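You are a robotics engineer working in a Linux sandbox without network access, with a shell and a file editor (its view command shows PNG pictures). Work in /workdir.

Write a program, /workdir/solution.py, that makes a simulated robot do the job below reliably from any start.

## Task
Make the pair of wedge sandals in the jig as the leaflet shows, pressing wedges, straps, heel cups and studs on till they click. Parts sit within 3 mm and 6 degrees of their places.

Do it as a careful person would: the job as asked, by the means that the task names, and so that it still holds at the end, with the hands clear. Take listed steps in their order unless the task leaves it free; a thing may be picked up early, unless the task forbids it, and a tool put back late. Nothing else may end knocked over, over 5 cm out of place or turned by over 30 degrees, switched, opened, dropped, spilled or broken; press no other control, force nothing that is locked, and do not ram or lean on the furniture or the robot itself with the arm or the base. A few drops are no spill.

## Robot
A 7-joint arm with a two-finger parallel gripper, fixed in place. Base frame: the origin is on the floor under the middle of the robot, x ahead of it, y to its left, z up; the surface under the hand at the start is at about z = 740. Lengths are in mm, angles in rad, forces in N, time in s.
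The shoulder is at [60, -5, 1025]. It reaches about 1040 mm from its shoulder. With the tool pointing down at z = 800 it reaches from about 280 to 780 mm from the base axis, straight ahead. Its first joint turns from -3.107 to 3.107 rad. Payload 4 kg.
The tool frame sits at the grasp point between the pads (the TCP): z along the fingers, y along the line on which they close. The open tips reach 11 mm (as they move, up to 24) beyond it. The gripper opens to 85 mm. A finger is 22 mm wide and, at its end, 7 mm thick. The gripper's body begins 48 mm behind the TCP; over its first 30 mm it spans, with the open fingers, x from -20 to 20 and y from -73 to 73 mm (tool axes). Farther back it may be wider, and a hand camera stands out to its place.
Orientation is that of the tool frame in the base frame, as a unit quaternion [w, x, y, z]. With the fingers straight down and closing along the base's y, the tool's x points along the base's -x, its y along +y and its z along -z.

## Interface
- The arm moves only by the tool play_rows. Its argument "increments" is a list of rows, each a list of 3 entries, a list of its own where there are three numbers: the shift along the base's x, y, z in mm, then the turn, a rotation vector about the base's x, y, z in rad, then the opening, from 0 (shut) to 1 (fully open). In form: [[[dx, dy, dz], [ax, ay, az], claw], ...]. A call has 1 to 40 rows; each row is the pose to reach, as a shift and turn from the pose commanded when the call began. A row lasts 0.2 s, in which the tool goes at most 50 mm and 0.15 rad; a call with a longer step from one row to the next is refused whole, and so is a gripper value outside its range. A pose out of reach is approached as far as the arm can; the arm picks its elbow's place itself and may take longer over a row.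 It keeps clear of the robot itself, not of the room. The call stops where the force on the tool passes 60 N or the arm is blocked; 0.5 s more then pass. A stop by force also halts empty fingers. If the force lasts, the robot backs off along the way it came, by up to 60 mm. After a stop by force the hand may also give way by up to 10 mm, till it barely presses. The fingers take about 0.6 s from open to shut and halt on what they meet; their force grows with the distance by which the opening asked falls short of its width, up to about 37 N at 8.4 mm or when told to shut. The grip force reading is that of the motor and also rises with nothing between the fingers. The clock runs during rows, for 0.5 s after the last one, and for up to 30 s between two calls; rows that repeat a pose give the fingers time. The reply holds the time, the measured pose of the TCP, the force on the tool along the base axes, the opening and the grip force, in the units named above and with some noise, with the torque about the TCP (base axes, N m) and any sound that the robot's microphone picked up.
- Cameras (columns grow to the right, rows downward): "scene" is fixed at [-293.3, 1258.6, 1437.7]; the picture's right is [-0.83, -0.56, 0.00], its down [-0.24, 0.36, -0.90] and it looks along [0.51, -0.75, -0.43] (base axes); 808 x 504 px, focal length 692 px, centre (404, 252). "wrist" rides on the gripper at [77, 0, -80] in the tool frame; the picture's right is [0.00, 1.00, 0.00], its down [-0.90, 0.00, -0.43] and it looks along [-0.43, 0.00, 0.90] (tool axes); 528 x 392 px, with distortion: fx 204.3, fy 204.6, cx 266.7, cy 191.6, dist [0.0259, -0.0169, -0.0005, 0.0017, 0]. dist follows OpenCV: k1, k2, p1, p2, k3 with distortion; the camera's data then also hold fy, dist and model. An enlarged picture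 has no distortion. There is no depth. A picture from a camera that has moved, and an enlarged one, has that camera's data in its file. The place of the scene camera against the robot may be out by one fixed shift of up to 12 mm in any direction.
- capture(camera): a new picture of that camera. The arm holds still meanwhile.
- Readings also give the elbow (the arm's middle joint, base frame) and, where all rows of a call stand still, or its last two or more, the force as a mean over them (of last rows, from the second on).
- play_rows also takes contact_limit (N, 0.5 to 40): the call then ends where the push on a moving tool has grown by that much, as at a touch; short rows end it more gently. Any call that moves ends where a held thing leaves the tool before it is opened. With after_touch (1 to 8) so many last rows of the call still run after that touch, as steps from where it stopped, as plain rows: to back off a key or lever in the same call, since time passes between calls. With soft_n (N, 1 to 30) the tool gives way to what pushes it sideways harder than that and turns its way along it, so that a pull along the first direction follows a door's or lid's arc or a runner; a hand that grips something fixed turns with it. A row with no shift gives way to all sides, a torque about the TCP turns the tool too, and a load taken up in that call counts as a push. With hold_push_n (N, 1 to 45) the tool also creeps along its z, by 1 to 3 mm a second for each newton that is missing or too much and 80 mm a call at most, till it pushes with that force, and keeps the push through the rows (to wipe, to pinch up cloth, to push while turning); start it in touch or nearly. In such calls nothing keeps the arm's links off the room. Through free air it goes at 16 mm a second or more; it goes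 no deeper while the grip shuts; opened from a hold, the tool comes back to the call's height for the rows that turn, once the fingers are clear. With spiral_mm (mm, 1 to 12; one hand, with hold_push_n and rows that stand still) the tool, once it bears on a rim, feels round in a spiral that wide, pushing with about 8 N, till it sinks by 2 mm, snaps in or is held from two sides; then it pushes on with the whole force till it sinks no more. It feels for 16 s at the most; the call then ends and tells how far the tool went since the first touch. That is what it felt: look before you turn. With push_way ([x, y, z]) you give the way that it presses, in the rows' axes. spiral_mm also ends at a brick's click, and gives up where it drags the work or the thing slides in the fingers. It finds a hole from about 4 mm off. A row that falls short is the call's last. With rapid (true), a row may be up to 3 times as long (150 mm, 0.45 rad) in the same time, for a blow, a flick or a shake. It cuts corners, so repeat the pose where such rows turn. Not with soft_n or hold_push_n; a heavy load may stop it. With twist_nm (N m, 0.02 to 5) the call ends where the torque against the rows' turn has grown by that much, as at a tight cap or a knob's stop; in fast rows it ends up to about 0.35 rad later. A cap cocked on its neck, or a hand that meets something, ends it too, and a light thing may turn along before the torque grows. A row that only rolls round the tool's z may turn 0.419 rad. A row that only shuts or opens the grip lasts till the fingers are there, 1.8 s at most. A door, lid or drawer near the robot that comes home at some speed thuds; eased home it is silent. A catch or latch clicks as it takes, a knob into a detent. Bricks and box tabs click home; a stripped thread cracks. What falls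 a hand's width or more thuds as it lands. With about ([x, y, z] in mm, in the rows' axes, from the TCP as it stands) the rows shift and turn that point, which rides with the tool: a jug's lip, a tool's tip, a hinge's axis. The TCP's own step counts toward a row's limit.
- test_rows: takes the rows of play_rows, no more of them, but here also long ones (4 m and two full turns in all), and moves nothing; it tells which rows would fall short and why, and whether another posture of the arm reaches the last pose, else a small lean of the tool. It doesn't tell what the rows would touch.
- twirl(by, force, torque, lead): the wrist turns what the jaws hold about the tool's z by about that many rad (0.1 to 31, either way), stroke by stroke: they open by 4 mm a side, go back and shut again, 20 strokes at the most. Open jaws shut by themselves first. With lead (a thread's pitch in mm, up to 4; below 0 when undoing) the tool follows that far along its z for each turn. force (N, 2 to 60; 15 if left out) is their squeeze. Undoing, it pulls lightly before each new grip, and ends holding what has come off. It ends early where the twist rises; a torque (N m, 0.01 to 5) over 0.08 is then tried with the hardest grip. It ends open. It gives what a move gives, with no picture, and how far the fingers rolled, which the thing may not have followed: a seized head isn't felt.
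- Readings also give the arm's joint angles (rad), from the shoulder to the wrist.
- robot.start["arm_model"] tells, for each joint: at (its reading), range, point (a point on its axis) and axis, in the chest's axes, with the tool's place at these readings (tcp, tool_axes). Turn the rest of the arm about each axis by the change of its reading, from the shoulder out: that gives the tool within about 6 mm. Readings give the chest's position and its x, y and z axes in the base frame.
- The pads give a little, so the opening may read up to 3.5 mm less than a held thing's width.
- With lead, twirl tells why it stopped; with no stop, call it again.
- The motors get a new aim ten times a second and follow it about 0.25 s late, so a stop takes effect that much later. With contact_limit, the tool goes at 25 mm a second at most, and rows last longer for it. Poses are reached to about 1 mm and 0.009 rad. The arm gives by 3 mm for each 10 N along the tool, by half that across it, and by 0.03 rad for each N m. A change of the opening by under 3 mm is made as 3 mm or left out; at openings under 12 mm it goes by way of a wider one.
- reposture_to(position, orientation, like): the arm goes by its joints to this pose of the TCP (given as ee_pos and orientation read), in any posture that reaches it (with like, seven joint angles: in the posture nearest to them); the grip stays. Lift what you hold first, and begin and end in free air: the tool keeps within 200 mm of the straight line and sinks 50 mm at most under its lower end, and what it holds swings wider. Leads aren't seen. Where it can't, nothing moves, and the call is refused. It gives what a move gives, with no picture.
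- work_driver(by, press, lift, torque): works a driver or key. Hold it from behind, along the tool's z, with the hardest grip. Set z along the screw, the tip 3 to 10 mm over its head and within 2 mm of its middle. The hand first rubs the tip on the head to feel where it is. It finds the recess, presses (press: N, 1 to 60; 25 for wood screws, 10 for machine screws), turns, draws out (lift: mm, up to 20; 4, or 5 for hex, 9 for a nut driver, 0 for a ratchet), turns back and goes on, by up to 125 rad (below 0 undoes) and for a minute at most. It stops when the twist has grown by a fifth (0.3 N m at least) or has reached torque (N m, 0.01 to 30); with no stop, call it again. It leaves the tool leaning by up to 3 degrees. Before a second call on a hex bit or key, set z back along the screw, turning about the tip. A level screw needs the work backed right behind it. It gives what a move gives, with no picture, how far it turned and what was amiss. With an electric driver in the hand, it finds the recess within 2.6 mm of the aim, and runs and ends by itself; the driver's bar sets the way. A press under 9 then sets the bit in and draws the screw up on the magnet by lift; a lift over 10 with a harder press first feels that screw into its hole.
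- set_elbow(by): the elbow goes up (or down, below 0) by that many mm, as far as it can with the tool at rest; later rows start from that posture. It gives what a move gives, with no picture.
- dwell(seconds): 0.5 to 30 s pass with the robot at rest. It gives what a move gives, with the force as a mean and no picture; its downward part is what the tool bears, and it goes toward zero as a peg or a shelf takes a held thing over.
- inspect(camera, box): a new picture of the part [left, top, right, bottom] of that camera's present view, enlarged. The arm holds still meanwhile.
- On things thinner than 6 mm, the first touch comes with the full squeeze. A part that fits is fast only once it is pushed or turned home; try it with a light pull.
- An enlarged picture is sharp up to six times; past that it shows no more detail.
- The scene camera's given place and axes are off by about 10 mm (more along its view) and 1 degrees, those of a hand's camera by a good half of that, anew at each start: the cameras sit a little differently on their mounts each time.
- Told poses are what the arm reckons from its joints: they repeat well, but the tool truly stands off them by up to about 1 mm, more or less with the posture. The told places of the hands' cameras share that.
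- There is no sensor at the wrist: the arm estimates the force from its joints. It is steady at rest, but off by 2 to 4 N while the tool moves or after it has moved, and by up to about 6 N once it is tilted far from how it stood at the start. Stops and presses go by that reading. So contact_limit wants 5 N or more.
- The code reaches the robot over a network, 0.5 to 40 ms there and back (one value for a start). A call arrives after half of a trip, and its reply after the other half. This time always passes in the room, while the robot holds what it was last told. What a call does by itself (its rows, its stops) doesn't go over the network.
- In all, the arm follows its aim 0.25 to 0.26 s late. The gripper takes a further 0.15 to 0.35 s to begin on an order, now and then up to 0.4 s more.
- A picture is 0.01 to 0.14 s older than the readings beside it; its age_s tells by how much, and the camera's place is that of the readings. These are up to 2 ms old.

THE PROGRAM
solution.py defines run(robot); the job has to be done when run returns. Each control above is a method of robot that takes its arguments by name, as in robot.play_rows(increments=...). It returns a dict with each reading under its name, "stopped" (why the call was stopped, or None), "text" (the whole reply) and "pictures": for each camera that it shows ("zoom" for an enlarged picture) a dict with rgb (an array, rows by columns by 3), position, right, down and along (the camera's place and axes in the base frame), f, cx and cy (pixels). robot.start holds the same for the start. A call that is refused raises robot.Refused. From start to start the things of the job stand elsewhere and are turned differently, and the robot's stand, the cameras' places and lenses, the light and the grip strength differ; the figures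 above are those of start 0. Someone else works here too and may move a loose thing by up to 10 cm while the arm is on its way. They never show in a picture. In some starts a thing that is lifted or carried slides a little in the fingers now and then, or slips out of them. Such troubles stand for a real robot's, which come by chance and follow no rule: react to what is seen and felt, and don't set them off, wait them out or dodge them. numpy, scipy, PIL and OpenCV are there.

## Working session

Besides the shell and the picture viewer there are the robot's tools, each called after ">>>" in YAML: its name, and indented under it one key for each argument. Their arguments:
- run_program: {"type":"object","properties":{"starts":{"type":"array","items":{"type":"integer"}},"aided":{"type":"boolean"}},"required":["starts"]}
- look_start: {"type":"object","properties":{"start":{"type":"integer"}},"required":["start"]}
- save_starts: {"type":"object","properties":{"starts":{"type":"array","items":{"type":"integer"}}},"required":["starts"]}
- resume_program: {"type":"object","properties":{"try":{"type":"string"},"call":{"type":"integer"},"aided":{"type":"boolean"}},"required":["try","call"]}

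Start 0 reads:
time: 0.0
ee_pos: [443.0, -206.5, 1045.5]
orientation: [0.0, 0.0, 1.0, 0.0]
force: [0.0, 0.0, 0.0]
moment: [0.0, 0.0, 0.0]
grip_width: 85.2
grip_force: 0.1
joint angles: [-0.054, 0.339, 0.627, 1.503, -0.201, 1.365, -2.445]
elbow: [203.3, -14.2, 1420.0]
chest position: [-0.1, -0.1, 1024.8]
chest axes: [[1.0, -0.0002, 0.0], [0.0002, 1.0, 0.0], [0.0, 0.0, 1.0]]
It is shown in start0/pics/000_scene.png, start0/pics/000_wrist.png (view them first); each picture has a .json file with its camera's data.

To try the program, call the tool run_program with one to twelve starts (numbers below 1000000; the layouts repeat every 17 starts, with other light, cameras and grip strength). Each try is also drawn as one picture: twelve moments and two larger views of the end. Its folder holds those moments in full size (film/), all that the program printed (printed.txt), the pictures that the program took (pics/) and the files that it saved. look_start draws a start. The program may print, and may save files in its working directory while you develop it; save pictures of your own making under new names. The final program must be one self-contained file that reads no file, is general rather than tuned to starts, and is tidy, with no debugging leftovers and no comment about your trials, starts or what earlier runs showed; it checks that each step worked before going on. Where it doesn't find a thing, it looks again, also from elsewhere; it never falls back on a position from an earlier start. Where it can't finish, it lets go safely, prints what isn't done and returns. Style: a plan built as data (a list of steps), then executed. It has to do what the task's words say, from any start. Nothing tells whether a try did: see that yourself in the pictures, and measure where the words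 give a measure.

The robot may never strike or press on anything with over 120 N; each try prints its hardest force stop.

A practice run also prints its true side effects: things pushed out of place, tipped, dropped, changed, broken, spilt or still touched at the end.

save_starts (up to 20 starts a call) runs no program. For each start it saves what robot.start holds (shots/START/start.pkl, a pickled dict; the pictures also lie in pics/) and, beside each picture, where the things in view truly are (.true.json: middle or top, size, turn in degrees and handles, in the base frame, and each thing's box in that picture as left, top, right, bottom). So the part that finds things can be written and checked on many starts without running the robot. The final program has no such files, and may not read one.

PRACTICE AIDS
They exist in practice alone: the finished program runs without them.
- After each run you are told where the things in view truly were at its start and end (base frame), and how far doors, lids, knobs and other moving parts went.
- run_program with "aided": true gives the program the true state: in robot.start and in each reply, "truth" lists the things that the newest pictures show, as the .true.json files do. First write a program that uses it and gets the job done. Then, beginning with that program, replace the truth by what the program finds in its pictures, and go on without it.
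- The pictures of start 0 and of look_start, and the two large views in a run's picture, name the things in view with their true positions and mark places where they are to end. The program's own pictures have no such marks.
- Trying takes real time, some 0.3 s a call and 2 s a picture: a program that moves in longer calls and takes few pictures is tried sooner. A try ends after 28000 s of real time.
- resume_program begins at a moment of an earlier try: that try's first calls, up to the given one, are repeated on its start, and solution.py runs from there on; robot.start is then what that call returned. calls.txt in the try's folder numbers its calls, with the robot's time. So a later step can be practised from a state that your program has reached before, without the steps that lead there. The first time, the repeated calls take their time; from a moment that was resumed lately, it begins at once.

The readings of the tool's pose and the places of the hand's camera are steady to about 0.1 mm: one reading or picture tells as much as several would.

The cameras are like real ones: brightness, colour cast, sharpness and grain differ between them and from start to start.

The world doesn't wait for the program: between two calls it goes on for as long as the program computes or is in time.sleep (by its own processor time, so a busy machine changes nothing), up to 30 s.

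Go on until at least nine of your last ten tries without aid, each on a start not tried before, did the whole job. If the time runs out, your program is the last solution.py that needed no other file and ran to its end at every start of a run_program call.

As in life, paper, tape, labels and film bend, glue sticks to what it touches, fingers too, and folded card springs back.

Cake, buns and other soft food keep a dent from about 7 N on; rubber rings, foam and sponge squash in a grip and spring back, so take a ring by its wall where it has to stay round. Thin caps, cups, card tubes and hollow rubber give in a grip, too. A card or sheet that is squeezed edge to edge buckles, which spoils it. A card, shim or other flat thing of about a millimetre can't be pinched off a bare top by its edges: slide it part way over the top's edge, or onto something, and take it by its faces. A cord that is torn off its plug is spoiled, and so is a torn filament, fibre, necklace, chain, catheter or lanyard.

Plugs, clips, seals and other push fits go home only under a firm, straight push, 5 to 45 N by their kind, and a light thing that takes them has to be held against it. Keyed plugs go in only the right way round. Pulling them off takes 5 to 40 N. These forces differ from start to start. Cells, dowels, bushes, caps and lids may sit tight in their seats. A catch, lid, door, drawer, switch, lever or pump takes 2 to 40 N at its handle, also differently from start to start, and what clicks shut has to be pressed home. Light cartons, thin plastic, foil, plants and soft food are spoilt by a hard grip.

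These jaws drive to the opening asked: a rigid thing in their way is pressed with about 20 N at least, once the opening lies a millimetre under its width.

```bash
cd /workdir; ls -laR . | head -50; cat start0/pics/*.json; nproc; free -g; python3 -V; python3 -c "import cv2, scipy, numpy; print(cv2.__version__, scipy.__version__, numpy.__version__)"
```

```text
.:
total 16
drwxr-xr-x  4 agent agent 4096 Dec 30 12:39 .
drwxr-xr-x 22 root  root  4096 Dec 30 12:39 ..
drwxr-xr-x  2 agent agent 4096 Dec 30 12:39 pics
drwxr-xr-x  3 agent agent 4096 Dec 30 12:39 start0

./pics:
total 8
drwxr-xr-x 2 agent agent 4096 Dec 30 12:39 .
drwxr-xr-x 4 agent agent 4096 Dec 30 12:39 ..

./start0:
total 12
drwxr-xr-x 3 agent agent 4096 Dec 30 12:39 .
drwxr-xr-x 4 agent agent 4096 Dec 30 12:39 ..
drwxr-xr-x 2 agent agent 4096 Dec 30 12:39 pics

./start0/pics:
total 1088
drwxr-xr-x 2 agent agent   4096 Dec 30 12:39 .
drwxr-xr-x 3 agent agent   4096 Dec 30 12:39 ..
-rw-r--r-- 1 agent agent    198 Jan  1  1970 000_scene.json
-rw-r--r-- 1 agent agent 772137 Jan  1  1970 000_scene.png
-rw-r--r-- 1 agent agent    270 Jan  1  1970 000_wrist.json
-rw-r--r-- 1 agent agent 319708 Jan  1  1970 000_wrist.png
{"position": [-293.3, 1258.6, 1437.7], "right": [-0.8276, -0.5613, 0.0], "down": [-0.2408, 0.3551, -0.9033], "along": [0.5071, -0.7475, -0.429], "f": 692.4, "cx": 404.0, "cy": 252.0, "age_s": 0.098}{"position": [366.3, -207.5, 1126.7], "right": [0.0002, 1.0, -0.001], "down": [0.903, 0.0003, 0.4295], "along": [0.4295, -0.001, -0.903], "f": 204.3, "cx": 266.7, "cy": 191.6, "fy": 204.6, "dist": [0.0259, -0.0169, -0.0005, 0.0017, 0], "model": "radial", "age_s": 0.024}2
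               total        used        free      shared  buff/cache   available
Mem:               3           0           3           0           0           3
Swap:              0           0           0
Python 3.13.15
4.12.0 1.16.1 2.3.5
```

View /workdir/start0/pics/000_scene.png

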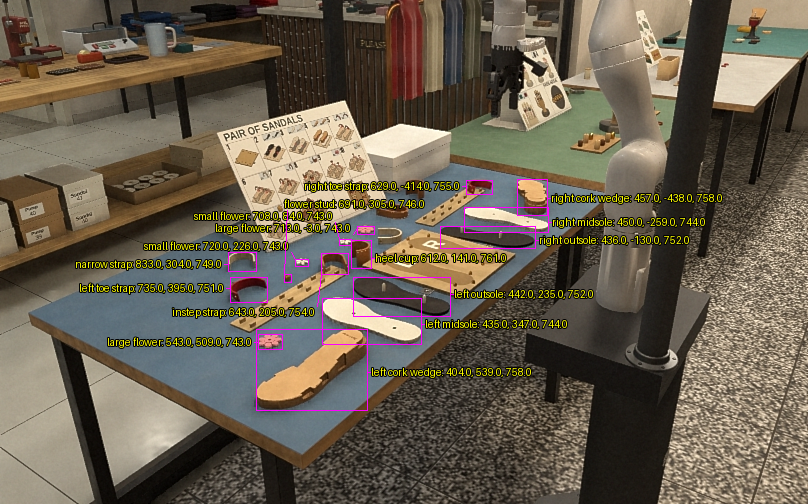

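View /workdir/start0/pics/000_wrist.png

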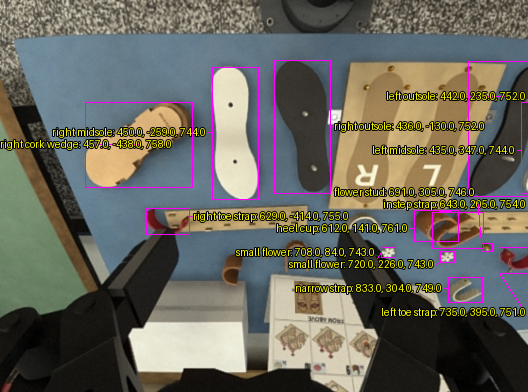

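>>> save_starts:
  starts: [0,1,2,3,4,5,6,7,8,9,10,11,12,13,14,15,16]

```text
shots/0: start.pkl, pics/000_scene.true.json, pics/000_wrist.true.json
shots/1: start.pkl, pics/000_scene.true.json, pics/000_wrist.true.json
shots/2: start.pkl, pics/000_scene.true.json, pics/000_wrist.true.json
shots/3: start.pkl, pics/000_scene.true.json, pics/000_wrist.true.json
shots/4: start.pkl, pics/000_scene.true.json, pics/000_wrist.true.json
shots/5: start.pkl, pics/000_scene.true.json, pics/000_wrist.true.json
shots/6: start.pkl, pics/000_scene.true.json, pics/000_wrist.true.json
shots/7: start.pkl, pics/000_scene.true.json, pics/000_wrist.true.json
shots/8: start.pkl, pics/000_scene.true.json, pics/000_wrist.true.json
shots/9: start.pkl, pics/000_scene.true.json, pics/000_wrist.true.json
shots/10: start.pkl, pics/000_scene.true.json, pics/000_wrist.true.json
shots/11: start.pkl, pics/000_scene.true.json, pics/000_wrist.true.json
shots/12: start.pkl, pics/000_scene.true.json, pics/000_wrist.true.json
shots/13: start.pkl, pics/000_scene.true.json, pics/000_wrist.true.json
shots/14: start.pkl, pics/000_scene.true.json, pics/000_wrist.true.json
shots/15: start.pkl, pics/000_scene.true.json, pics/000_wrist.true.json
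shots/16: start.pkl, pics/000_scene.true.json, pics/000_wrist.true.json
```

```bash
cd /workdir; ls shots/0 shots/0/pics; cat shots/0/pics/000_scene.true.json; echo; cat shots/0/pics/000_wrist.true.json; python3 -c "
import pickle
d=pickle.load(open('shots/0/start.pkl','rb'))
for k,v in d.items():
    if k=='pictures':
        for c,p in v.items(): print(c,{a:(b if a!='rgb' else b.shape) for a,b in p.items()})
    else: print(k,v)
"
```

```text
shots/0:
pics
start.pkl

shots/0/pics:
000_scene.json
000_scene.png
000_scene.true.json
000_wrist.json
000_wrist.png
000_wrist.true.json
{"time_s": 0.0, "things": [{"name": "left outsole", "centre": [442.0, 235.0, 752.0], "size": [80.0, 232.0, 25.0], "yaw": -87.0, "tilt": 0, "foot_top_z": [740.0, 765.0], "box": [353, 277, 450, 316]}, {"name": "left midsole", "centre": [435.0, 347.0, 744.0], "size": [80.0, 232.0, 9.0], "yaw": -90.0, "tilt": 0, "foot_top_z": [740.0, 749.0], "box": [322, 298, 421, 344]}, {"name": "large flower", "centre": [543.0, 509.0, 743.0], "size": [46.0, 46.0, 7.0], "yaw": 34.0, "tilt": 0, "foot_top_z": [740.0, 747.0], "box": [258, 334, 282, 349]}, {"name": "small flower", "centre": [720.0, 226.0, 743.0], "size": [31.0, 31.0, 7.0], "yaw": -126.0, "tilt": 0, "foot_top_z": [740.0, 747.0], "box": [295, 259, 308, 266]}, {"name": "right outsole", "centre": [436.0, -130.0, 752.0], "size": [80.0, 232.0, 25.0], "yaw": 104.0, "tilt": 0, "foot_top_z": [740.0, 765.0], "box": [440, 226, 535, 248]}, {"name": "right midsole", "centre": [450.0, -259.0, 744.0], "size": [80.0, 232.0, 9.0], "yaw": -90.0, "tilt": 0, "foot_top_z": [740.0, 749.0], "box": [464, 207, 548, 232]}, {"name": "large flower", "centre": [713.0, -3.0, 743.0], "size": [46.0, 46.0, 7.0], "yaw": -88.0, "tilt": 0, "foot_top_z": [740.0, 747.0], "box": [357, 226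, 374, 234]}, {"name": "small flower", "centre": [708.0, 84.0, 743.0], "size": [31.0, 31.0, 7.0], "yaw": 117.0, "tilt": 0, "foot_top_z": [740.0, 747.0], "box": [339, 239, 351, 245]}, {"name": "left cork wedge", "centre": [404.0, 539.0, 758.0], "size": [80.0, 232.0, 36.0], "yaw": -3.0, "tilt": 0, "foot_top_z": [740.0, 776.0], "box": [256, 329, 367, 410]}, {"name": "left toe strap", "centre": [735.0, 395.0, 751.0], "size": [76.0, 34.0, 64.0], "yaw": 86.0, "tilt": 91, "foot_top_z": [728.0, 774.0], "box": [230, 277, 267, 302]}, {"name": "narrow strap", "centre": [833.0, 304.0, 749.0], "size": [60.0, 18.0, 59.0], "yaw": 48.0, "tilt": 90, "foot_top_z": [740.0, 758.0], "box": [228, 252, 256, 271]}, {"name": "instep strap", "centre": [643.0, 205.0, 754.0], "size": [53.0, 20.0, 80.0], "yaw": 47.0, "tilt": 95, "foot_top_z": [739.0, 768.0], "box": [321, 253, 348, 274]}, {"name": "heel cup", "centre": [612.0, 141.0, 761.0], "size": [56.0, 38.0, 42.0], "yaw": -38.0, "tilt": 0, "foot_top_z": [740.0, 782.0], "box": [351, 240, 371, 268]}, {"name": "flower stud", "centre": [691.0, 305.0, 746.0], "size": [15.0, 15.0, 13.0], "yaw": -173.0, "tilt": 0, "foot_top_z": [740.0, 753.0], "box": [284, 274, 291, 282]}, {"name": "right cork wedge", "centre": [457.0, -438.0, 758.0], "size": [80.0, 232.0, 36.0], "yaw": -151.0, "tilt": 0, "foot_top_z": [740.0, 776.0], "box": [517, 179, 547, 215]}, {"name": "right toe strap", "centre": [629.0, -414.0, 755.0], "size": [76.0, 34.0, 64.0], "yaw": 78.0, "tilt": 87, "foot_top_z": [728.0, 783.0], "box": [466, 180, 492, 194]}]}
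{"time_s": 0.0, "things": [{"name": "left outsole", "centre": [442.0, 235.0, 752.0], "size": [80.0, 232.0, 25.0], "yaw": -87.0, "tilt": 0, "foot_top_z": [740.0, 765.0], "box": [468, 61, 553, 196]}, {"name": "left midsole", "centre": [435.0, 347.0, 744.0], "size": [80.0, 232.0, 9.0], "yaw": -90.0, "tilt": 0, "foot_top_z": [740.0, 749.0], "box": [521, 102, 568, 193]}, {"name": "large flower", "centre": [543.0, 509.0, 743.0], "size": [46.0, 46.0, 7.0], "yaw": 34.0, "tilt": 0, "foot_top_z": [740.0, 747.0]}, {"name": "small flower", "centre": [720.0, 226.0, 743.0], "size": [31.0, 31.0, 7.0], "yaw": -126.0, "tilt": 0, "foot_top_z": [740.0, 747.0], "box": [440, 251, 454, 262]}, {"name": "right outsole", "centre": [436.0, -130.0, 752.0], "size": [80.0, 232.0, 25.0], "yaw": 104.0, "tilt": 0, "foot_top_z": [740.0, 765.0], "box": [274, 60, 330, 193]}, {"name": "right midsole", "centre": [450.0, -259.0, 744.0], "size": [80.0, 232.0, 9.0], "yaw": -90.0, "tilt": 0, "foot_top_z": [740.0, 749.0], "box": [212, 67, 258, 199]}, {"name": "large flower", "centre": [713.0, -3.0, 743.0], "size": [46.0, 46.0, 7.0], "yaw": -88.0, "tilt": 0, "foot_top_z": [740.0, 747.0]}, {"name": "small flower", "centre": [708.0, 84.0, 743.0], "size": [31.0, 31.0, 7.0], "yaw": 117.0, "tilt": 0, "foot_top_z": [740.0, 747.0], "box": [381, 247, 395, 257]}, {"name": "left cork wedge", "centre": [404.0, 539.0, 758.0], "size": [80.0, 232.0, 36.0], "yaw": -3.0, "tilt": 0, "foot_top_z": [740.0, 776.0]}, {"name": "left toe strap", "centre": [735.0, 395.0, 751.0], "size": [76.0, 34.0, 64.0], "yaw": 86.0, "tilt": 91, "foot_top_z": [728.0, 774.0], "box": [499, 247, 543, 273]}, {"name": "narrow strap", "centre": [833.0, 304.0, 749.0], "size": [60.0, 18.0, 59.0], "yaw": 48.0, "tilt": 90, "foot_top_z": [740.0, 758.0], "box": [448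, 277, 482, 302]}, {"name": "instep strap", "centre": [643.0, 205.0, 754.0], "size": [53.0, 20.0, 80.0], "yaw": 47.0, "tilt": 95, "foot_top_z": [739.0, 768.0], "box": [432, 212, 483, 248]}, {"name": "heel cup", "centre": [612.0, 141.0, 761.0], "size": [56.0, 38.0, 42.0], "yaw": -38.0, "tilt": 0, "foot_top_z": [740.0, 782.0], "box": [414, 210, 458, 241]}, {"name": "flower stud", "centre": [691.0, 305.0, 746.0], "size": [15.0, 15.0, 13.0], "yaw": -173.0, "tilt": 0, "foot_top_z": [740.0, 753.0], "box": [481, 243, 492, 251]}, {"name": "right cork wedge", "centre": [457.0, -438.0, 758.0], "size": [80.0, 232.0, 36.0], "yaw": -151.0, "tilt": 0, "foot_top_z": [740.0, 776.0], "box": [85, 102, 192, 187]}, {"name": "right toe strap", "centre": [629.0, -414.0, 755.0], "size": [76.0, 34.0, 64.0], "yaw": 78.0, "tilt": 87, "foot_top_z": [728.0, 783.0], "box": [146, 208, 189, 234]}]}stopped None
text time: 0.0
ee_pos: [443.0, -206.5, 1045.5]
orientation: [0.0, 0.0, 1.0, 0.0]
force: [0.0, 0.0, 0.0]
moment: [0.0, 0.0, 0.0]
grip_width: 85.2
grip_force: 0.1
joint angles: [-0.054, 0.339, 0.627, 1.503, -0.201, 1.365, -2.445]
elbow: [203.3, -14.2, 1420.0]
chest position: [-0.1, -0.1, 1024.8]
chest axes: [[1.0, -0.0002, 0.0], [0.0002, 1.0, 0.0], [0.0, 0.0, 1.0]]
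time 0.0
ee_pos [443.0, -206.5, 1045.5]
orientation [0.0, 0.0, 1.0, 0.0]
force [0.0, 0.0, 0.0]
moment [0.0, 0.0, 0.0]
grip_width 85.2
grip_force 0.1
joint angles [-0.054, 0.339, 0.627, 1.503, -0.201, 1.365, -2.445]
elbow [203.3, -14.2, 1420.0]
chest position [-0.1, -0.1, 1024.8]
chest axes [[1.0, -0.0002, 0.0], [0.0002, 1.0, 0.0], [0.0, 0.0, 1.0]]
scene {'position': array([-293.3, 1258.6, 1437.7]), 'right': array([-0.8276, -0.5613,  0.    ]), 'down': array([-0.2408,  0.3551, -0.9033]), 'along': array([ 0.5071, -0.7475, -0.429 ]), 'f': 692.4, 'cx': 404.0, 'cy': 252.0, 'age_s': 0.098, 'rgb': (504, 808, 3)}
wrist {'position': array([ 366.3, -207.5, 1126.7]), 'right': array([ 2.e-04,  1.e+00, -1.e-03]), 'down': array([9.030e-01, 3.000e-04, 4.295e-01]), 'along': array([ 0.4295, -0.001 , -0.903 ]), 'f': 204.3, 'cx': 266.7, 'cy': 191.6, 'fy': 204.6, 'dist': array([ 0.0259, -0.0169, -0.0005,  0.0017,  0.    ]), 'model': 'radial', 'age_s': 0.024, 'rgb': (392, 528, 3)}
arm_model {'at': [-0.05445, 0.33824, 0.62727, 1.50308, -0.20019, 1.36485, -2.44556], 'range': [[-3.05433, 3.05433], [-2.19911, 2.19911], [-3.05433, 3.05433], [0.03491, 2.53073], [-3.05433, 3.05433], [-2.04204, 2.04204], [-3.05433, 3.05433]], 'point': [[60.0, 0.0, -128.4], [59.7, -5.4, 0.0], [129.1, -15.5, 198.5], [202.6, -14.4, 395.7], [363.0, -140.2, 351.9], [442.7, -206.5, 330.2], [442.8, -206.4, 162.8]], 'axis': [[0.0, 0.0, 1.0], [0.0544, 0.9985, 0.0], [-0.3313, 0.0181, -0.9434], [0.597, 0.7783, -0.1948], [-0.7514, 0.6274, 0.2042], [0.6409, 0.7676, 0.0], [-0.0001, 0.0002, 1.0]], 'slides': [False, False, False, False, False, False, False], 'tcp': [442.8, -206.4, 20.7], 'tool_axes': [[-1.0, -0.0003, -0.0001], [-0.0003, 1.0, -0.0002], [0.0001, -0.0002, -1.0]]}
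```

```bash
cd /workdir; mkdir -p tmp; python3 -c "
import pickle, numpy as np, cv2
ims=[]
for s in range(17):
    d=pickle.load(open(f'shots/{s}/start.pkl','rb'))
    print(s,d['ee_pos'],d['orientation'],d['pictures']['scene']['position'],d['pictures']['scene']['f'],d['pictures']['wrist']['f'],d['pictures']['wrist']['rgb'].shape,d['pictures']['scene']['rgb'].shape, d['chest position'])
    ims.append(d['pictures']['scene']['rgb'][:,:,::-1])
for k in range(0,16,4):
    cv2.imwrite(f'tmp/sc{k}.png',np.vstack([np.hstack(ims[k:k+2]),np.hstack(ims[k+2:k+4])]))
"
```

```text
0 [443.0, -206.5, 1045.5] [0.0, 0.0, 1.0, 0.0] [-293.3 1258.6 1437.7] 692.4 204.3 (392, 528, 3) (504, 808, 3) [-0.1, -0.1, 1024.8]
1 [455.7, -62.4, 1058.2] [0.0, 0.001, 1.0, 0.0] [-328.2 1693.9 1671.4] 692.4 204.3 (392, 528, 3) (504, 808, 3) [0.1, -0.0, 1024.8]
2 [416.5, 109.6, 983.2] [0.001, 0.001, 1.0, 0.0] [  81.5  978.1 1703. ] 603.8 204.3 (392, 528, 3) (504, 808, 3) [-0.1, -0.0, 1024.8]
3 [483.5, -193.6, 1047.1] [0.0, 0.0, 1.0, 0.0] [  70.  1041.7 1790. ] 581.3 204.3 (392, 528, 3) (504, 808, 3) [-0.2, -0.1, 1024.8]
4 [421.3, 184.7, 1075.7] [0.0, 0.0, 1.0, 0.0] [-673.3 1970.2 1837.1] 692.4 204.3 (392, 528, 3) (504, 808, 3) [-0.0, -0.0, 1024.9]
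5 [206.5, 411.5, 978.3] [0.001, -0.001, 1.0, 0.0] [-1239.5   953.5  1620.5] 692.4 204.3 (392, 528, 3) (504, 808, 3) [-0.1, -0.1, 1024.9]
6 [443.9, 291.7, 1041.2] [-0.001, 0.0, 1.0, 0.0] [-534.7  878.7 1425.7] 611.3 204.3 (392, 528, 3) (504, 808, 3) [-0.0, 0.1, 1025.0]
7 [420.7, 185.6, 1043.3] [0.0, 0.0, 1.0, 0.0] [ 183.7  955.1 1944. ] 636.7 204.3 (392, 528, 3) (504, 808, 3) [0.1, 0.1, 1024.9]
8 [263.8, 376.9, 1018.6] [0.001, 0.001, 1.0, 0.0] [  65.9  751.3 2176.4] 671.7 204.3 (392, 528, 3) (504, 808, 3) [0.0, 0.2, 1024.8]
9 [493.7, 227.3, 999.5] [0.0, 0.0, 1.0, 0.0] [-158.4 1330.  1676.7] 692.4 204.3 (392, 528, 3) (504, 808, 3) [0.0, -0.1, 1024.9]
10 [485.8, 243.2, 1011.4] [0.0, 0.0, 1.0, 0.0] [ -76.1 1885.8 1661.9] 692.4 204.3 (392, 528, 3) (504, 808, 3) [-0.1, 0.1, 1024.9]
11 [483.7, 249.3, 1006.3] [0.001, 0.003, 1.0, 0.003] [-456.1 1386.9 2120.9] 692.4 204.3 (392, 528, 3) (504, 808, 3) [0.0, 0.0, 1024.8]
12 [535.7, 92.8, 1006.5] [-0.001, 0.002, 1.0, 0.0] [-828.  1232.2 1585.6] 692.4 204.3 (392, 528, 3) (504, 808, 3) [-0.1, 0.0, 1024.9]
13 [446.5, 310.5, 985.1] [0.001, -0.001, 1.0, 0.0] [-342.3  331.1 2188.9] 692.4 204.3 (392, 528, 3) (504, 808, 3) [0.1, 0.0, 1025.1]
14 [403.1, 360.7, 993.0] [0.0, 0.0, 1.0, 0.0] [ 399.3 -487.1 1437.2] 281.6 204.3 (392, 528, 3) (504, 808, 3) [-0.0, -0.0, 1024.8]
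15 [287.4, 361.0, 1088.1] [0.001, 0.001, 1.0, 0.001] [-801.3 1914.3 1775. ] 692.4 204.3 (392, 528, 3) (504, 808, 3) [0.2, -0.1, 1024.9]
16 [193.5, 416.5, 1074.9] [0.0, 0.0, 1.0, -0.001] [-183.1  618.4 2258.2] 692.4 204.3 (392, 528, 3) (504, 808, 3) [-0.2, -0.1, 1024.8]
```

View /workdir/tmp/sc0.png

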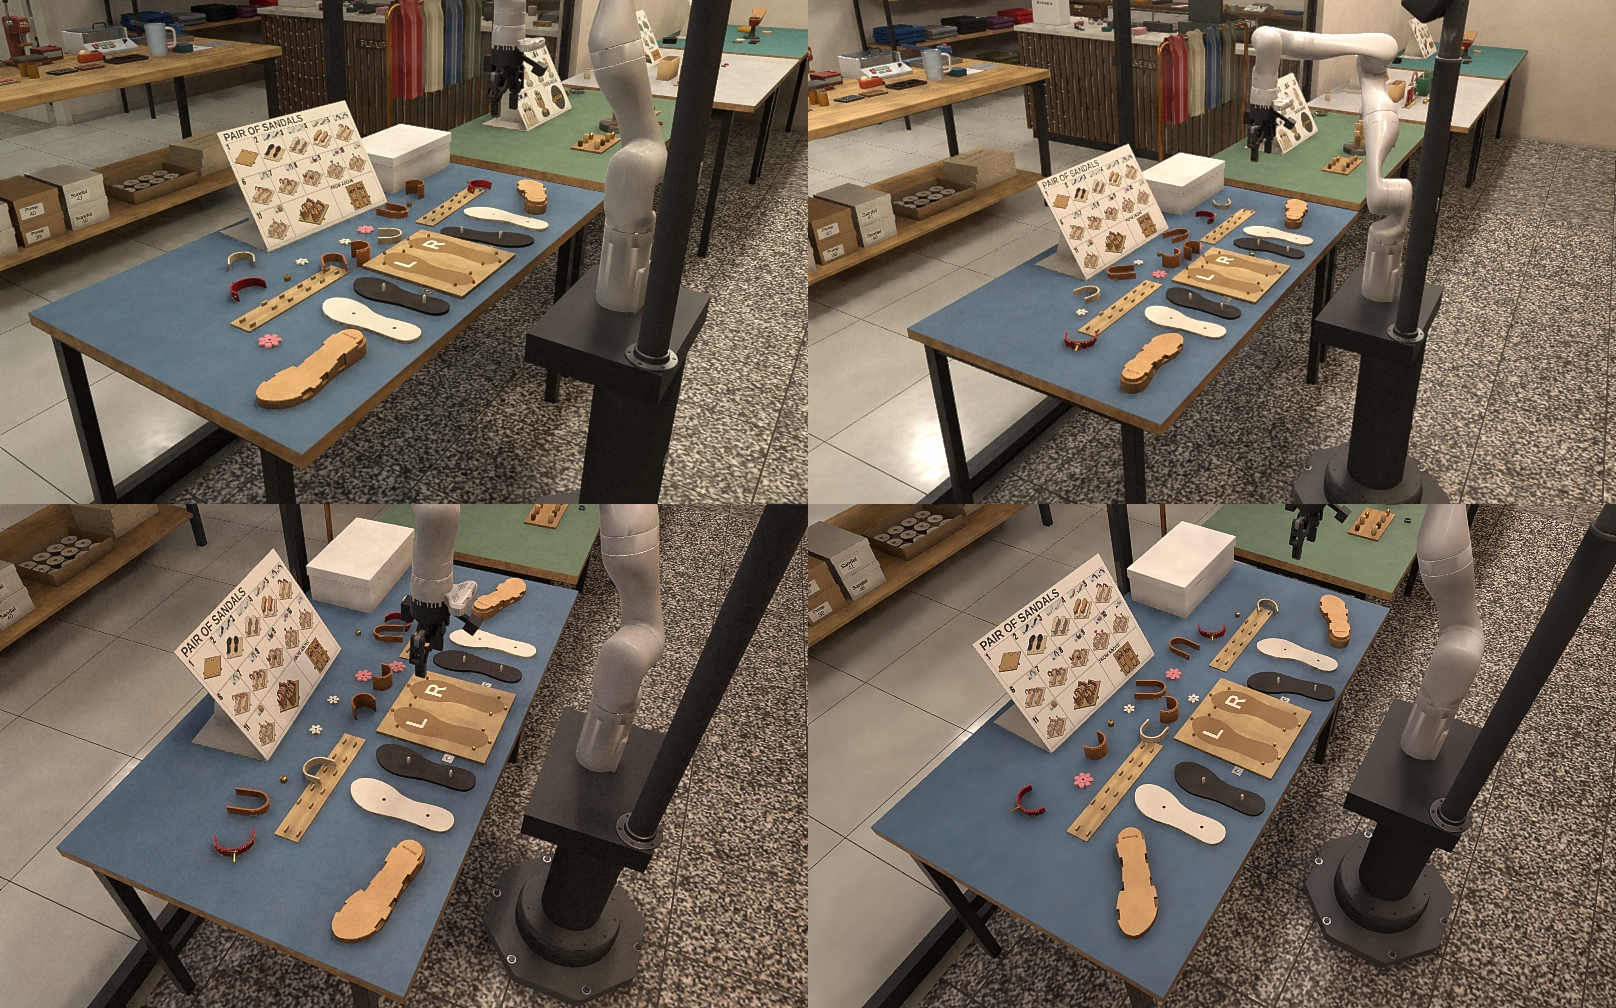

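View /workdir/tmp/sc4.png

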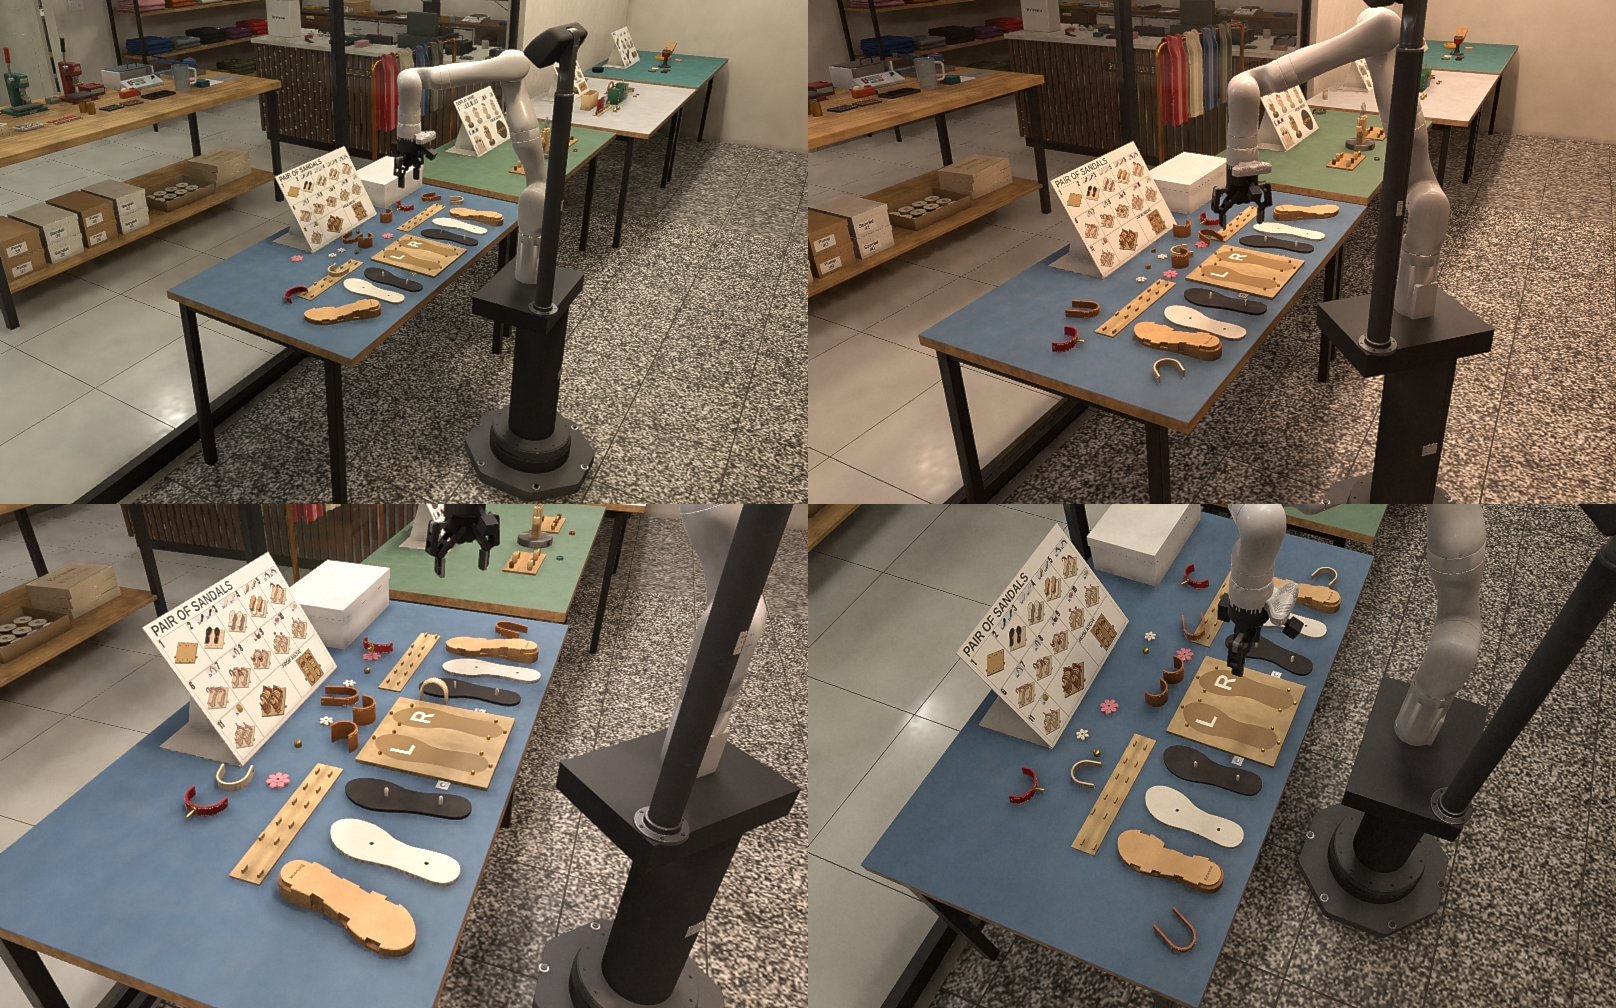

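View /workdir/tmp/sc8.png

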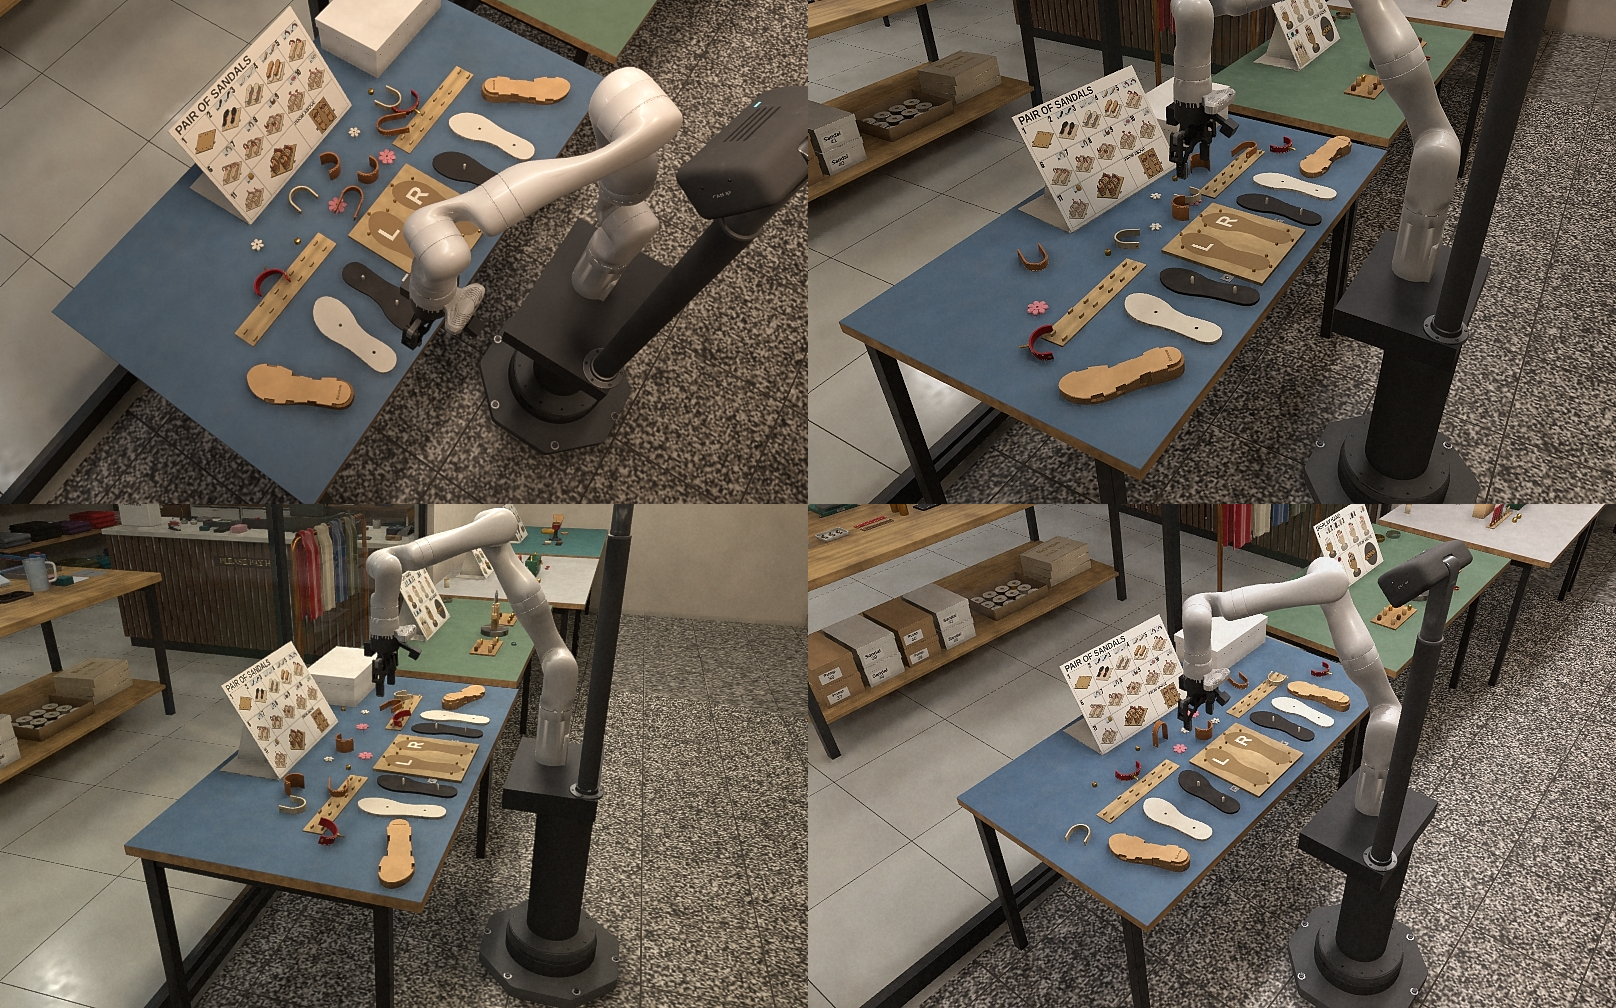

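View /workdir/tmp/sc12.png

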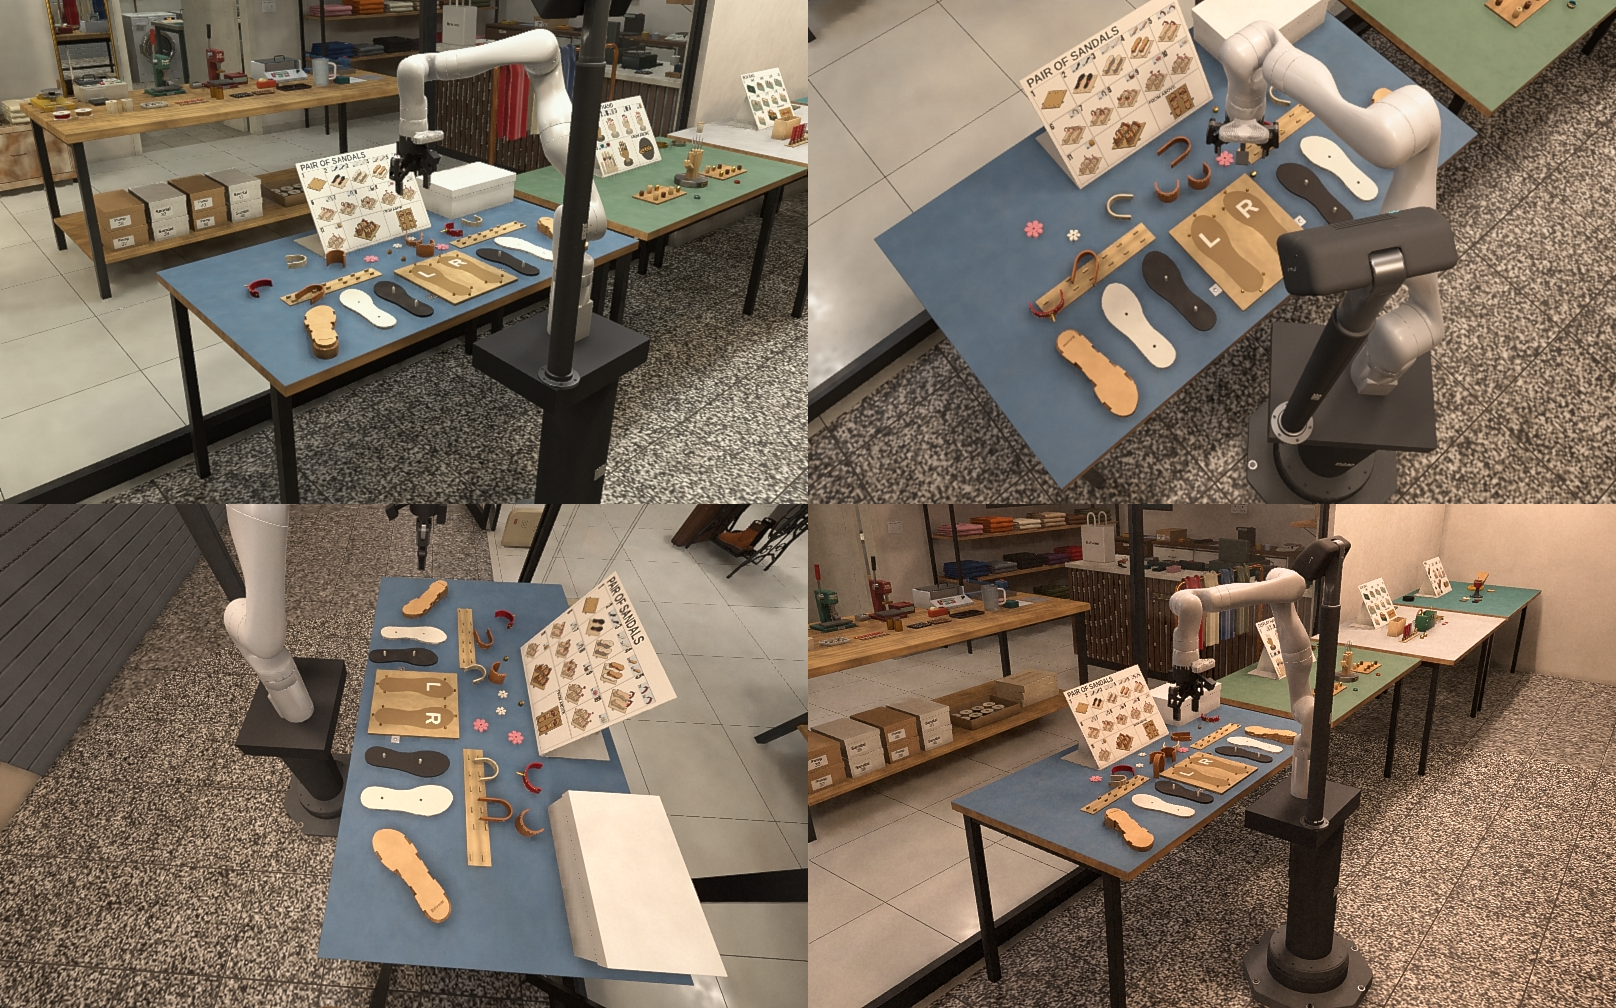

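```bash
cd /workdir; python3 -c "
import json, numpy as np
for s in range(17):
    T={}
    for c in ['scene','wrist']:
        for t in json.load(open(f'shots/{s}/pics/000_{c}.true.json'))['things']:
            T[(t['name'],tuple(t['centre']))]=t
    print('--',s,len(T), set(k for t in T.values() for k in t))
    print('; '.join(f\"{t['name']} {[int(v) for v in t['centre']]} y{int(t['yaw'])} t{t['tilt']}\" for k,t in sorted(T.items()) if 'strap' in k[0] or t['tilt']>2 or t['foot_top_z'][0]>741))
"
cat > solution.py <<'E'
import numpy as np
def run(robot):
    r=robot.inspect(camera='scene',box=[210,95,400,255])
    print(r['text'])
    r=robot.play_rows(increments=[[[10*i,20*i,0],[0,-0.05*i,0],1] for i in range(1,14)])
    print(r['text'], r.keys())
    r=robot.capture(camera='wrist')
    r=robot.inspect(camera='wrist',box=[130,40,400,240])
    print({k:v for k,v in r['pictures']['zoom'].items() if k!='rgb'}, r['pictures']['zoom']['rgb'].shape)
E
```

```text
-- 0 16 {'name', 'tilt', 'centre', 'box', 'yaw', 'size', 'foot_top_z'}
instep strap [643, 205, 754] y47 t95; left toe strap [735, 395, 751] y86 t91; narrow strap [833, 304, 749] y48 t90; right toe strap [629, -414, 755] y78 t87
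-- 1 16 {'name', 'tilt', 'centre', 'box', 'yaw', 'size', 'foot_top_z'}
instep strap [732, 259, 750] y129 t90; left toe strap [609, 608, 751] y-154 t91; narrow strap [737, 401, 749] y-19 t90; right toe strap [711, -230, 751] y-28 t91
-- 2 16 {'name', 'tilt', 'centre', 'box', 'yaw', 'size', 'foot_top_z'}
instep strap [685, 412, 750] y-77 t90; left toe strap [650, 520, 751] y-146 t91; narrow strap [601, 281, 754] y84 t101; right toe strap [655, -303, 751] y-16 t91
-- 3 16 {'name', 'tilt', 'centre', 'box', 'yaw', 'size', 'foot_top_z'}
instep strap [726, 157, 750] y-62 t90; left toe strap [771, 599, 751] y153 t91; narrow strap [641, 284, 752] y-179 t84; right toe strap [697, -122, 751] y-150 t91
-- 4 16 {'name', 'tilt', 'centre', 'box', 'yaw', 'size', 'foot_top_z'}
instep strap [745, 68, 750] y179 t90; left toe strap [654, 516, 753] y86 t95; narrow strap [624, 320, 754] y177 t90; right toe strap [740, -287, 751] y170 t91
-- 5 16 {'name', 'tilt', 'centre', 'box', 'yaw', 'size', 'foot_top_z'}
instep strap [312, 792, 750] y-27 t90; left toe strap [177, 842, 751] y-30 t91; narrow strap [-7, 660, 749] y95 t90; right toe strap [764, 323, 751] y-152 t91
-- 6 16 {'name', 'tilt', 'centre', 'box', 'yaw', 'size', 'foot_top_z'}
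instep strap [559, 517, 750] y-30 t90; left toe strap [313, 869, 751] y-140 t91; narrow strap [370, 797, 749] y-120 t90; right toe strap [741, 362, 757] y-139 t79
-- 7 16 {'name', 'tilt', 'centre', 'box', 'yaw', 'size', 'foot_top_z'}
instep strap [377, 639, 750] y-115 t90; left toe strap [798, 468, 751] y-81 t91; narrow strap [705, 392, 749] y100 t90; right toe strap [726, -257, 751] y145 t91
-- 8 16 {'name', 'tilt', 'centre', 'box', 'yaw', 'size', 'foot_top_z'}
instep strap [635, 147, 754] y16 t90; left toe strap [672, 410, 753] y62 t96; narrow strap [741, 203, 749] y81 t90; right toe strap [674, -171, 751] y-98 t91
-- 9 16 {'name', 'tilt', 'centre', 'box', 'yaw', 'size', 'foot_top_z'}
instep strap [821, 393, 750] y-120 t90; left toe strap [623, 614, 753] y130 t95; narrow strap [682, 224, 749] y123 t90; right toe strap [552, -405, 751] y-99 t91
-- 10 16 {'name', 'tilt', 'centre', 'box', 'yaw', 'size', 'foot_top_z'}
instep strap [585, 362, 755] y-159 t90; left toe strap [513, 579, 755] y-63 t113; narrow strap [660, 477, 749] y-95 t90; right toe strap [571, -115, 760] y82 t100
-- 11 16 {'name', 'tilt', 'centre', 'box', 'yaw', 'size', 'foot_top_z'}
instep strap [723, 148, 780] y93 t0; left toe strap [684, 324, 751] y-104 t91; narrow strap [619, -356, 754] y-171 t90; narrow strap [632, 590, 749] y22 t90; right toe strap [512, -510, 751] y-93 t91
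-- 12 16 {'name', 'tilt', 'centre', 'box', 'yaw', 'size', 'foot_top_z'}
instep strap [601, 387, 755] y22 t90; left toe strap [738, 484, 751] y123 t91; narrow strap [730, -336, 749] y-94 t90; narrow strap [822, 303, 749] y-24 t90; right toe strap [719, -215, 751] y160 t91
-- 13 16 {'name', 'tilt', 'centre', 'box', 'yaw', 'size', 'foot_top_z'}
instep strap [258, 644, 755] y87 t90; left toe strap [152, 709, 756] y-62 t85; narrow strap [423, 587, 749] y-178 t90; right toe strap [651, 238, 761] y15 t82
-- 14 16 {'name', 'tilt', 'centre', 'box', 'yaw', 'size', 'foot_top_z'}
instep strap [635, 337, 752] y13 t93; left toe strap [733, 457, 751] y123 t91; narrow strap [599, 174, 752] y118 t90; narrow strap [606, -166, 753] y103 t99; right toe strap [715, -177, 751] y-102 t91
-- 15 16 {'name', 'tilt', 'centre', 'box', 'yaw', 'size', 'foot_top_z'}
instep strap [543, 165, 780] y104 t0; instep strap [677, -154, 750] y130 t90; left toe strap [662, 210, 751] y30 t91; narrow strap [617, 297, 752] y-59 t85; narrow strap [644, -44, 753] y-150 t90; right toe strap [695, -381, 751] y-163 t91
-- 16 16 {'name', 'tilt', 'centre', 'box', 'yaw', 'size', 'foot_top_z'}
instep strap [675, 337, 750] y30 t90; left toe strap [653, 594, 751] y-77 t91; narrow strap [708, 481, 749] y-30 t90; right toe strap [688, -193, 751] y-77 t91
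```

>>> run_program:
  starts: [0]

```text
start 0: the program ran to its end; ended at 3 s after 4 calls; force stops 0; side effects: none; picture: runs/002_start0/film.png
truly, at the start (base frame, mm): left outsole middle [442.0, 235.0, 752.0], turned -87.0 degrees; left midsole middle [435.0, 347.0, 744.0], turned -90.0 degrees; large flower middle [543.0, 509.0, 743.0], turned 34.0 degrees; small flower middle [720.0, 226.0, 743.0], turned -126.0 degrees; right outsole middle [436.0, -130.0, 752.0], turned 104.0 degrees; right midsole middle [450.0, -259.0, 744.0], turned -90.0 degrees; large flower middle [713.0, -3.0, 743.0], turned -88.0 degrees; small flower middle [708.0, 84.0, 743.0], turned 117.0 degrees; left cork wedge middle [404.0, 539.0, 758.0], turned -3.0 degrees; left toe strap middle [735.0, 395.0, 751.0], turned 86.0 degrees; narrow strap middle [833.0, 304.0, 749.0], turned 48.0 degrees; instep strap middle [643.0, 205.0, 754.0], turned 47.0 degrees; heel cup middle [612.0, 141.0, 761.0], turned -38.0 degrees; flower stud middle [691.0, 305.0, 746.0], turned -173.0 degrees; right cork wedge middle [457.0, -438.0, 758.0], turned -151.0 degrees; right toe strap middle [629.0, -414.0, 755.0], turned 78.0 degrees
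truly, at the end (base frame, mm): left outsole middle [442.0, 235.0, 752.0], turned -87.0 degrees; left midsole middle [435.0, 347.0, 744.0], turned -90.0 degrees; large flower middle [543.0, 509.0, 743.0], turned 34.0 degrees; small flower middle [720.0, 226.0, 743.0], turned -126.0 degrees; right outsole middle [436.0, -130.0, 752.0], turned 104.0 degrees; right midsole middle [450.0, -259.0, 744.0], turned -90.0 degrees; large flower middle [713.0, -3.0, 743.0], turned -88.0 degrees; small flower middle [708.0, 84.0, 743.0], turned 117.0 degrees; left cork wedge middle [404.0, 539.0, 758.0], turned -3.0 degrees; left toe strap middle [735.0, 395.0, 751.0], turned 86.0 degrees; narrow strap middle [833.0, 304.0, 749.0], turned 48.0 degrees; instep strap middle [643.0, 205.0, 754.0], turned 47.0 degrees; heel cup middle [612.0, 141.0, 761.0], turned -38.0 degrees; flower stud middle [691.0, 305.0, 746.0], turned -173.0 degrees; right cork wedge middle [457.0, -438.0, 758.0], turned -151.0 degrees; right toe strap middle [629.0, -414.0, 755.0], turned 78.0 degrees
3.15 times; it has an f, cx and cy of its own
time: 3.3
ee_pos: [572.5, 53.6, 1045.7]
orientation: [0.318, 0.002, 0.948, -0.003]
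force: [-0.7, -0.5, -1.3]
moment: [0.18, -0.18, 0.11]
grip_width: 85.2
grip_force: 0.1
joint angles: [0.997, 0.168, 0.969, 1.96, -0.192, 0.443, -3.082]
elbow: [108.1, 58.9, 1439.0]
joints allow a turn about the tool's z of: [0.873, -6.283]
chest position: [-0.1, -0.1, 1024.8]
chest axes: [[1.0, 0.0, 0.0], [0.0, 1.0, 0.0], [0.0, 0.0, 1.0]] dict_keys(['stopped', 'text', 'time', 'ee_pos', 'orientation', 'force', 'moment', 'grip_width', 'grip_force', 'joint angles', 'elbow', "joints allow a turn about the tool's z of", 'chest position', 'chest axes', 'pictures'])
{'position': array([ 463.3,   53.3, 1064.2]), 'right': array([ 0.0049,  1.    , -0.0046]), 'down': array([0.4621, 0.0018, 0.8869]), 'along': array([ 0.8868, -0.0065, -0.4621]), 'f': 402.8, 'cx': 268.1, 'cy': 296.7, 'age_s': 0.044} (393, 528, 3)
```

```bash
cd /workdir; ls -R runs/ | head -60; cat runs/002_start0/calls.txt; cat runs/002_start0/printed.txt | head -30
```

```text
runs/:
002_start0

runs/002_start0:
calls.txt
film
film.png
pics
printed.txt
solution.py

runs/002_start0/film:
00_0s.png
01_0s.png
02_0s.png
03_0s.png
04_0s.png
05_0s.png
06_3s.png
07_3s.png
08_3s.png
09_3s.png
10_3s.png
11_3s.png

runs/002_start0/pics:
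000_scene.json
000_scene.png
000_wrist.json
000_wrist.png
001_zoom.json
001_zoom.png
003_wrist.json
003_wrist.png
004_zoom.json
004_zoom.png
1 0.1 s inspect
2 3.3 s play_rows
3 3.4 s capture
4 3.4 s inspect
3.15 times; it has an f, cx and cy of its own
time: 3.3
ee_pos: [572.5, 53.6, 1045.7]
orientation: [0.318, 0.002, 0.948, -0.003]
force: [-0.7, -0.5, -1.3]
moment: [0.18, -0.18, 0.11]
grip_width: 85.2
grip_force: 0.1
joint angles: [0.997, 0.168, 0.969, 1.96, -0.192, 0.443, -3.082]
elbow: [108.1, 58.9, 1439.0]
joints allow a turn about the tool's z of: [0.873, -6.283]
chest position: [-0.1, -0.1, 1024.8]
chest axes: [[1.0, 0.0, 0.0], [0.0, 1.0, 0.0], [0.0, 0.0, 1.0]] dict_keys(['stopped', 'text', 'time', 'ee_pos', 'orientation', 'force', 'moment', 'grip_width', 'grip_force', 'joint angles', 'elbow', "joints allow a turn about the tool's z of", 'chest position', 'chest axes', 'pictures'])
{'position': array([ 463.3,   53.3, 1064.2]), 'right': array([ 0.0049,  1.    , -0.0046]), 'down': array([0.4621, 0.0018, 0.8869]), 'along': array([ 0.8868, -0.0065, -0.4621]), 'f': 402.8, 'cx': 268.1, 'cy': 296.7, 'age_s': 0.044} (393, 528, 3)
```

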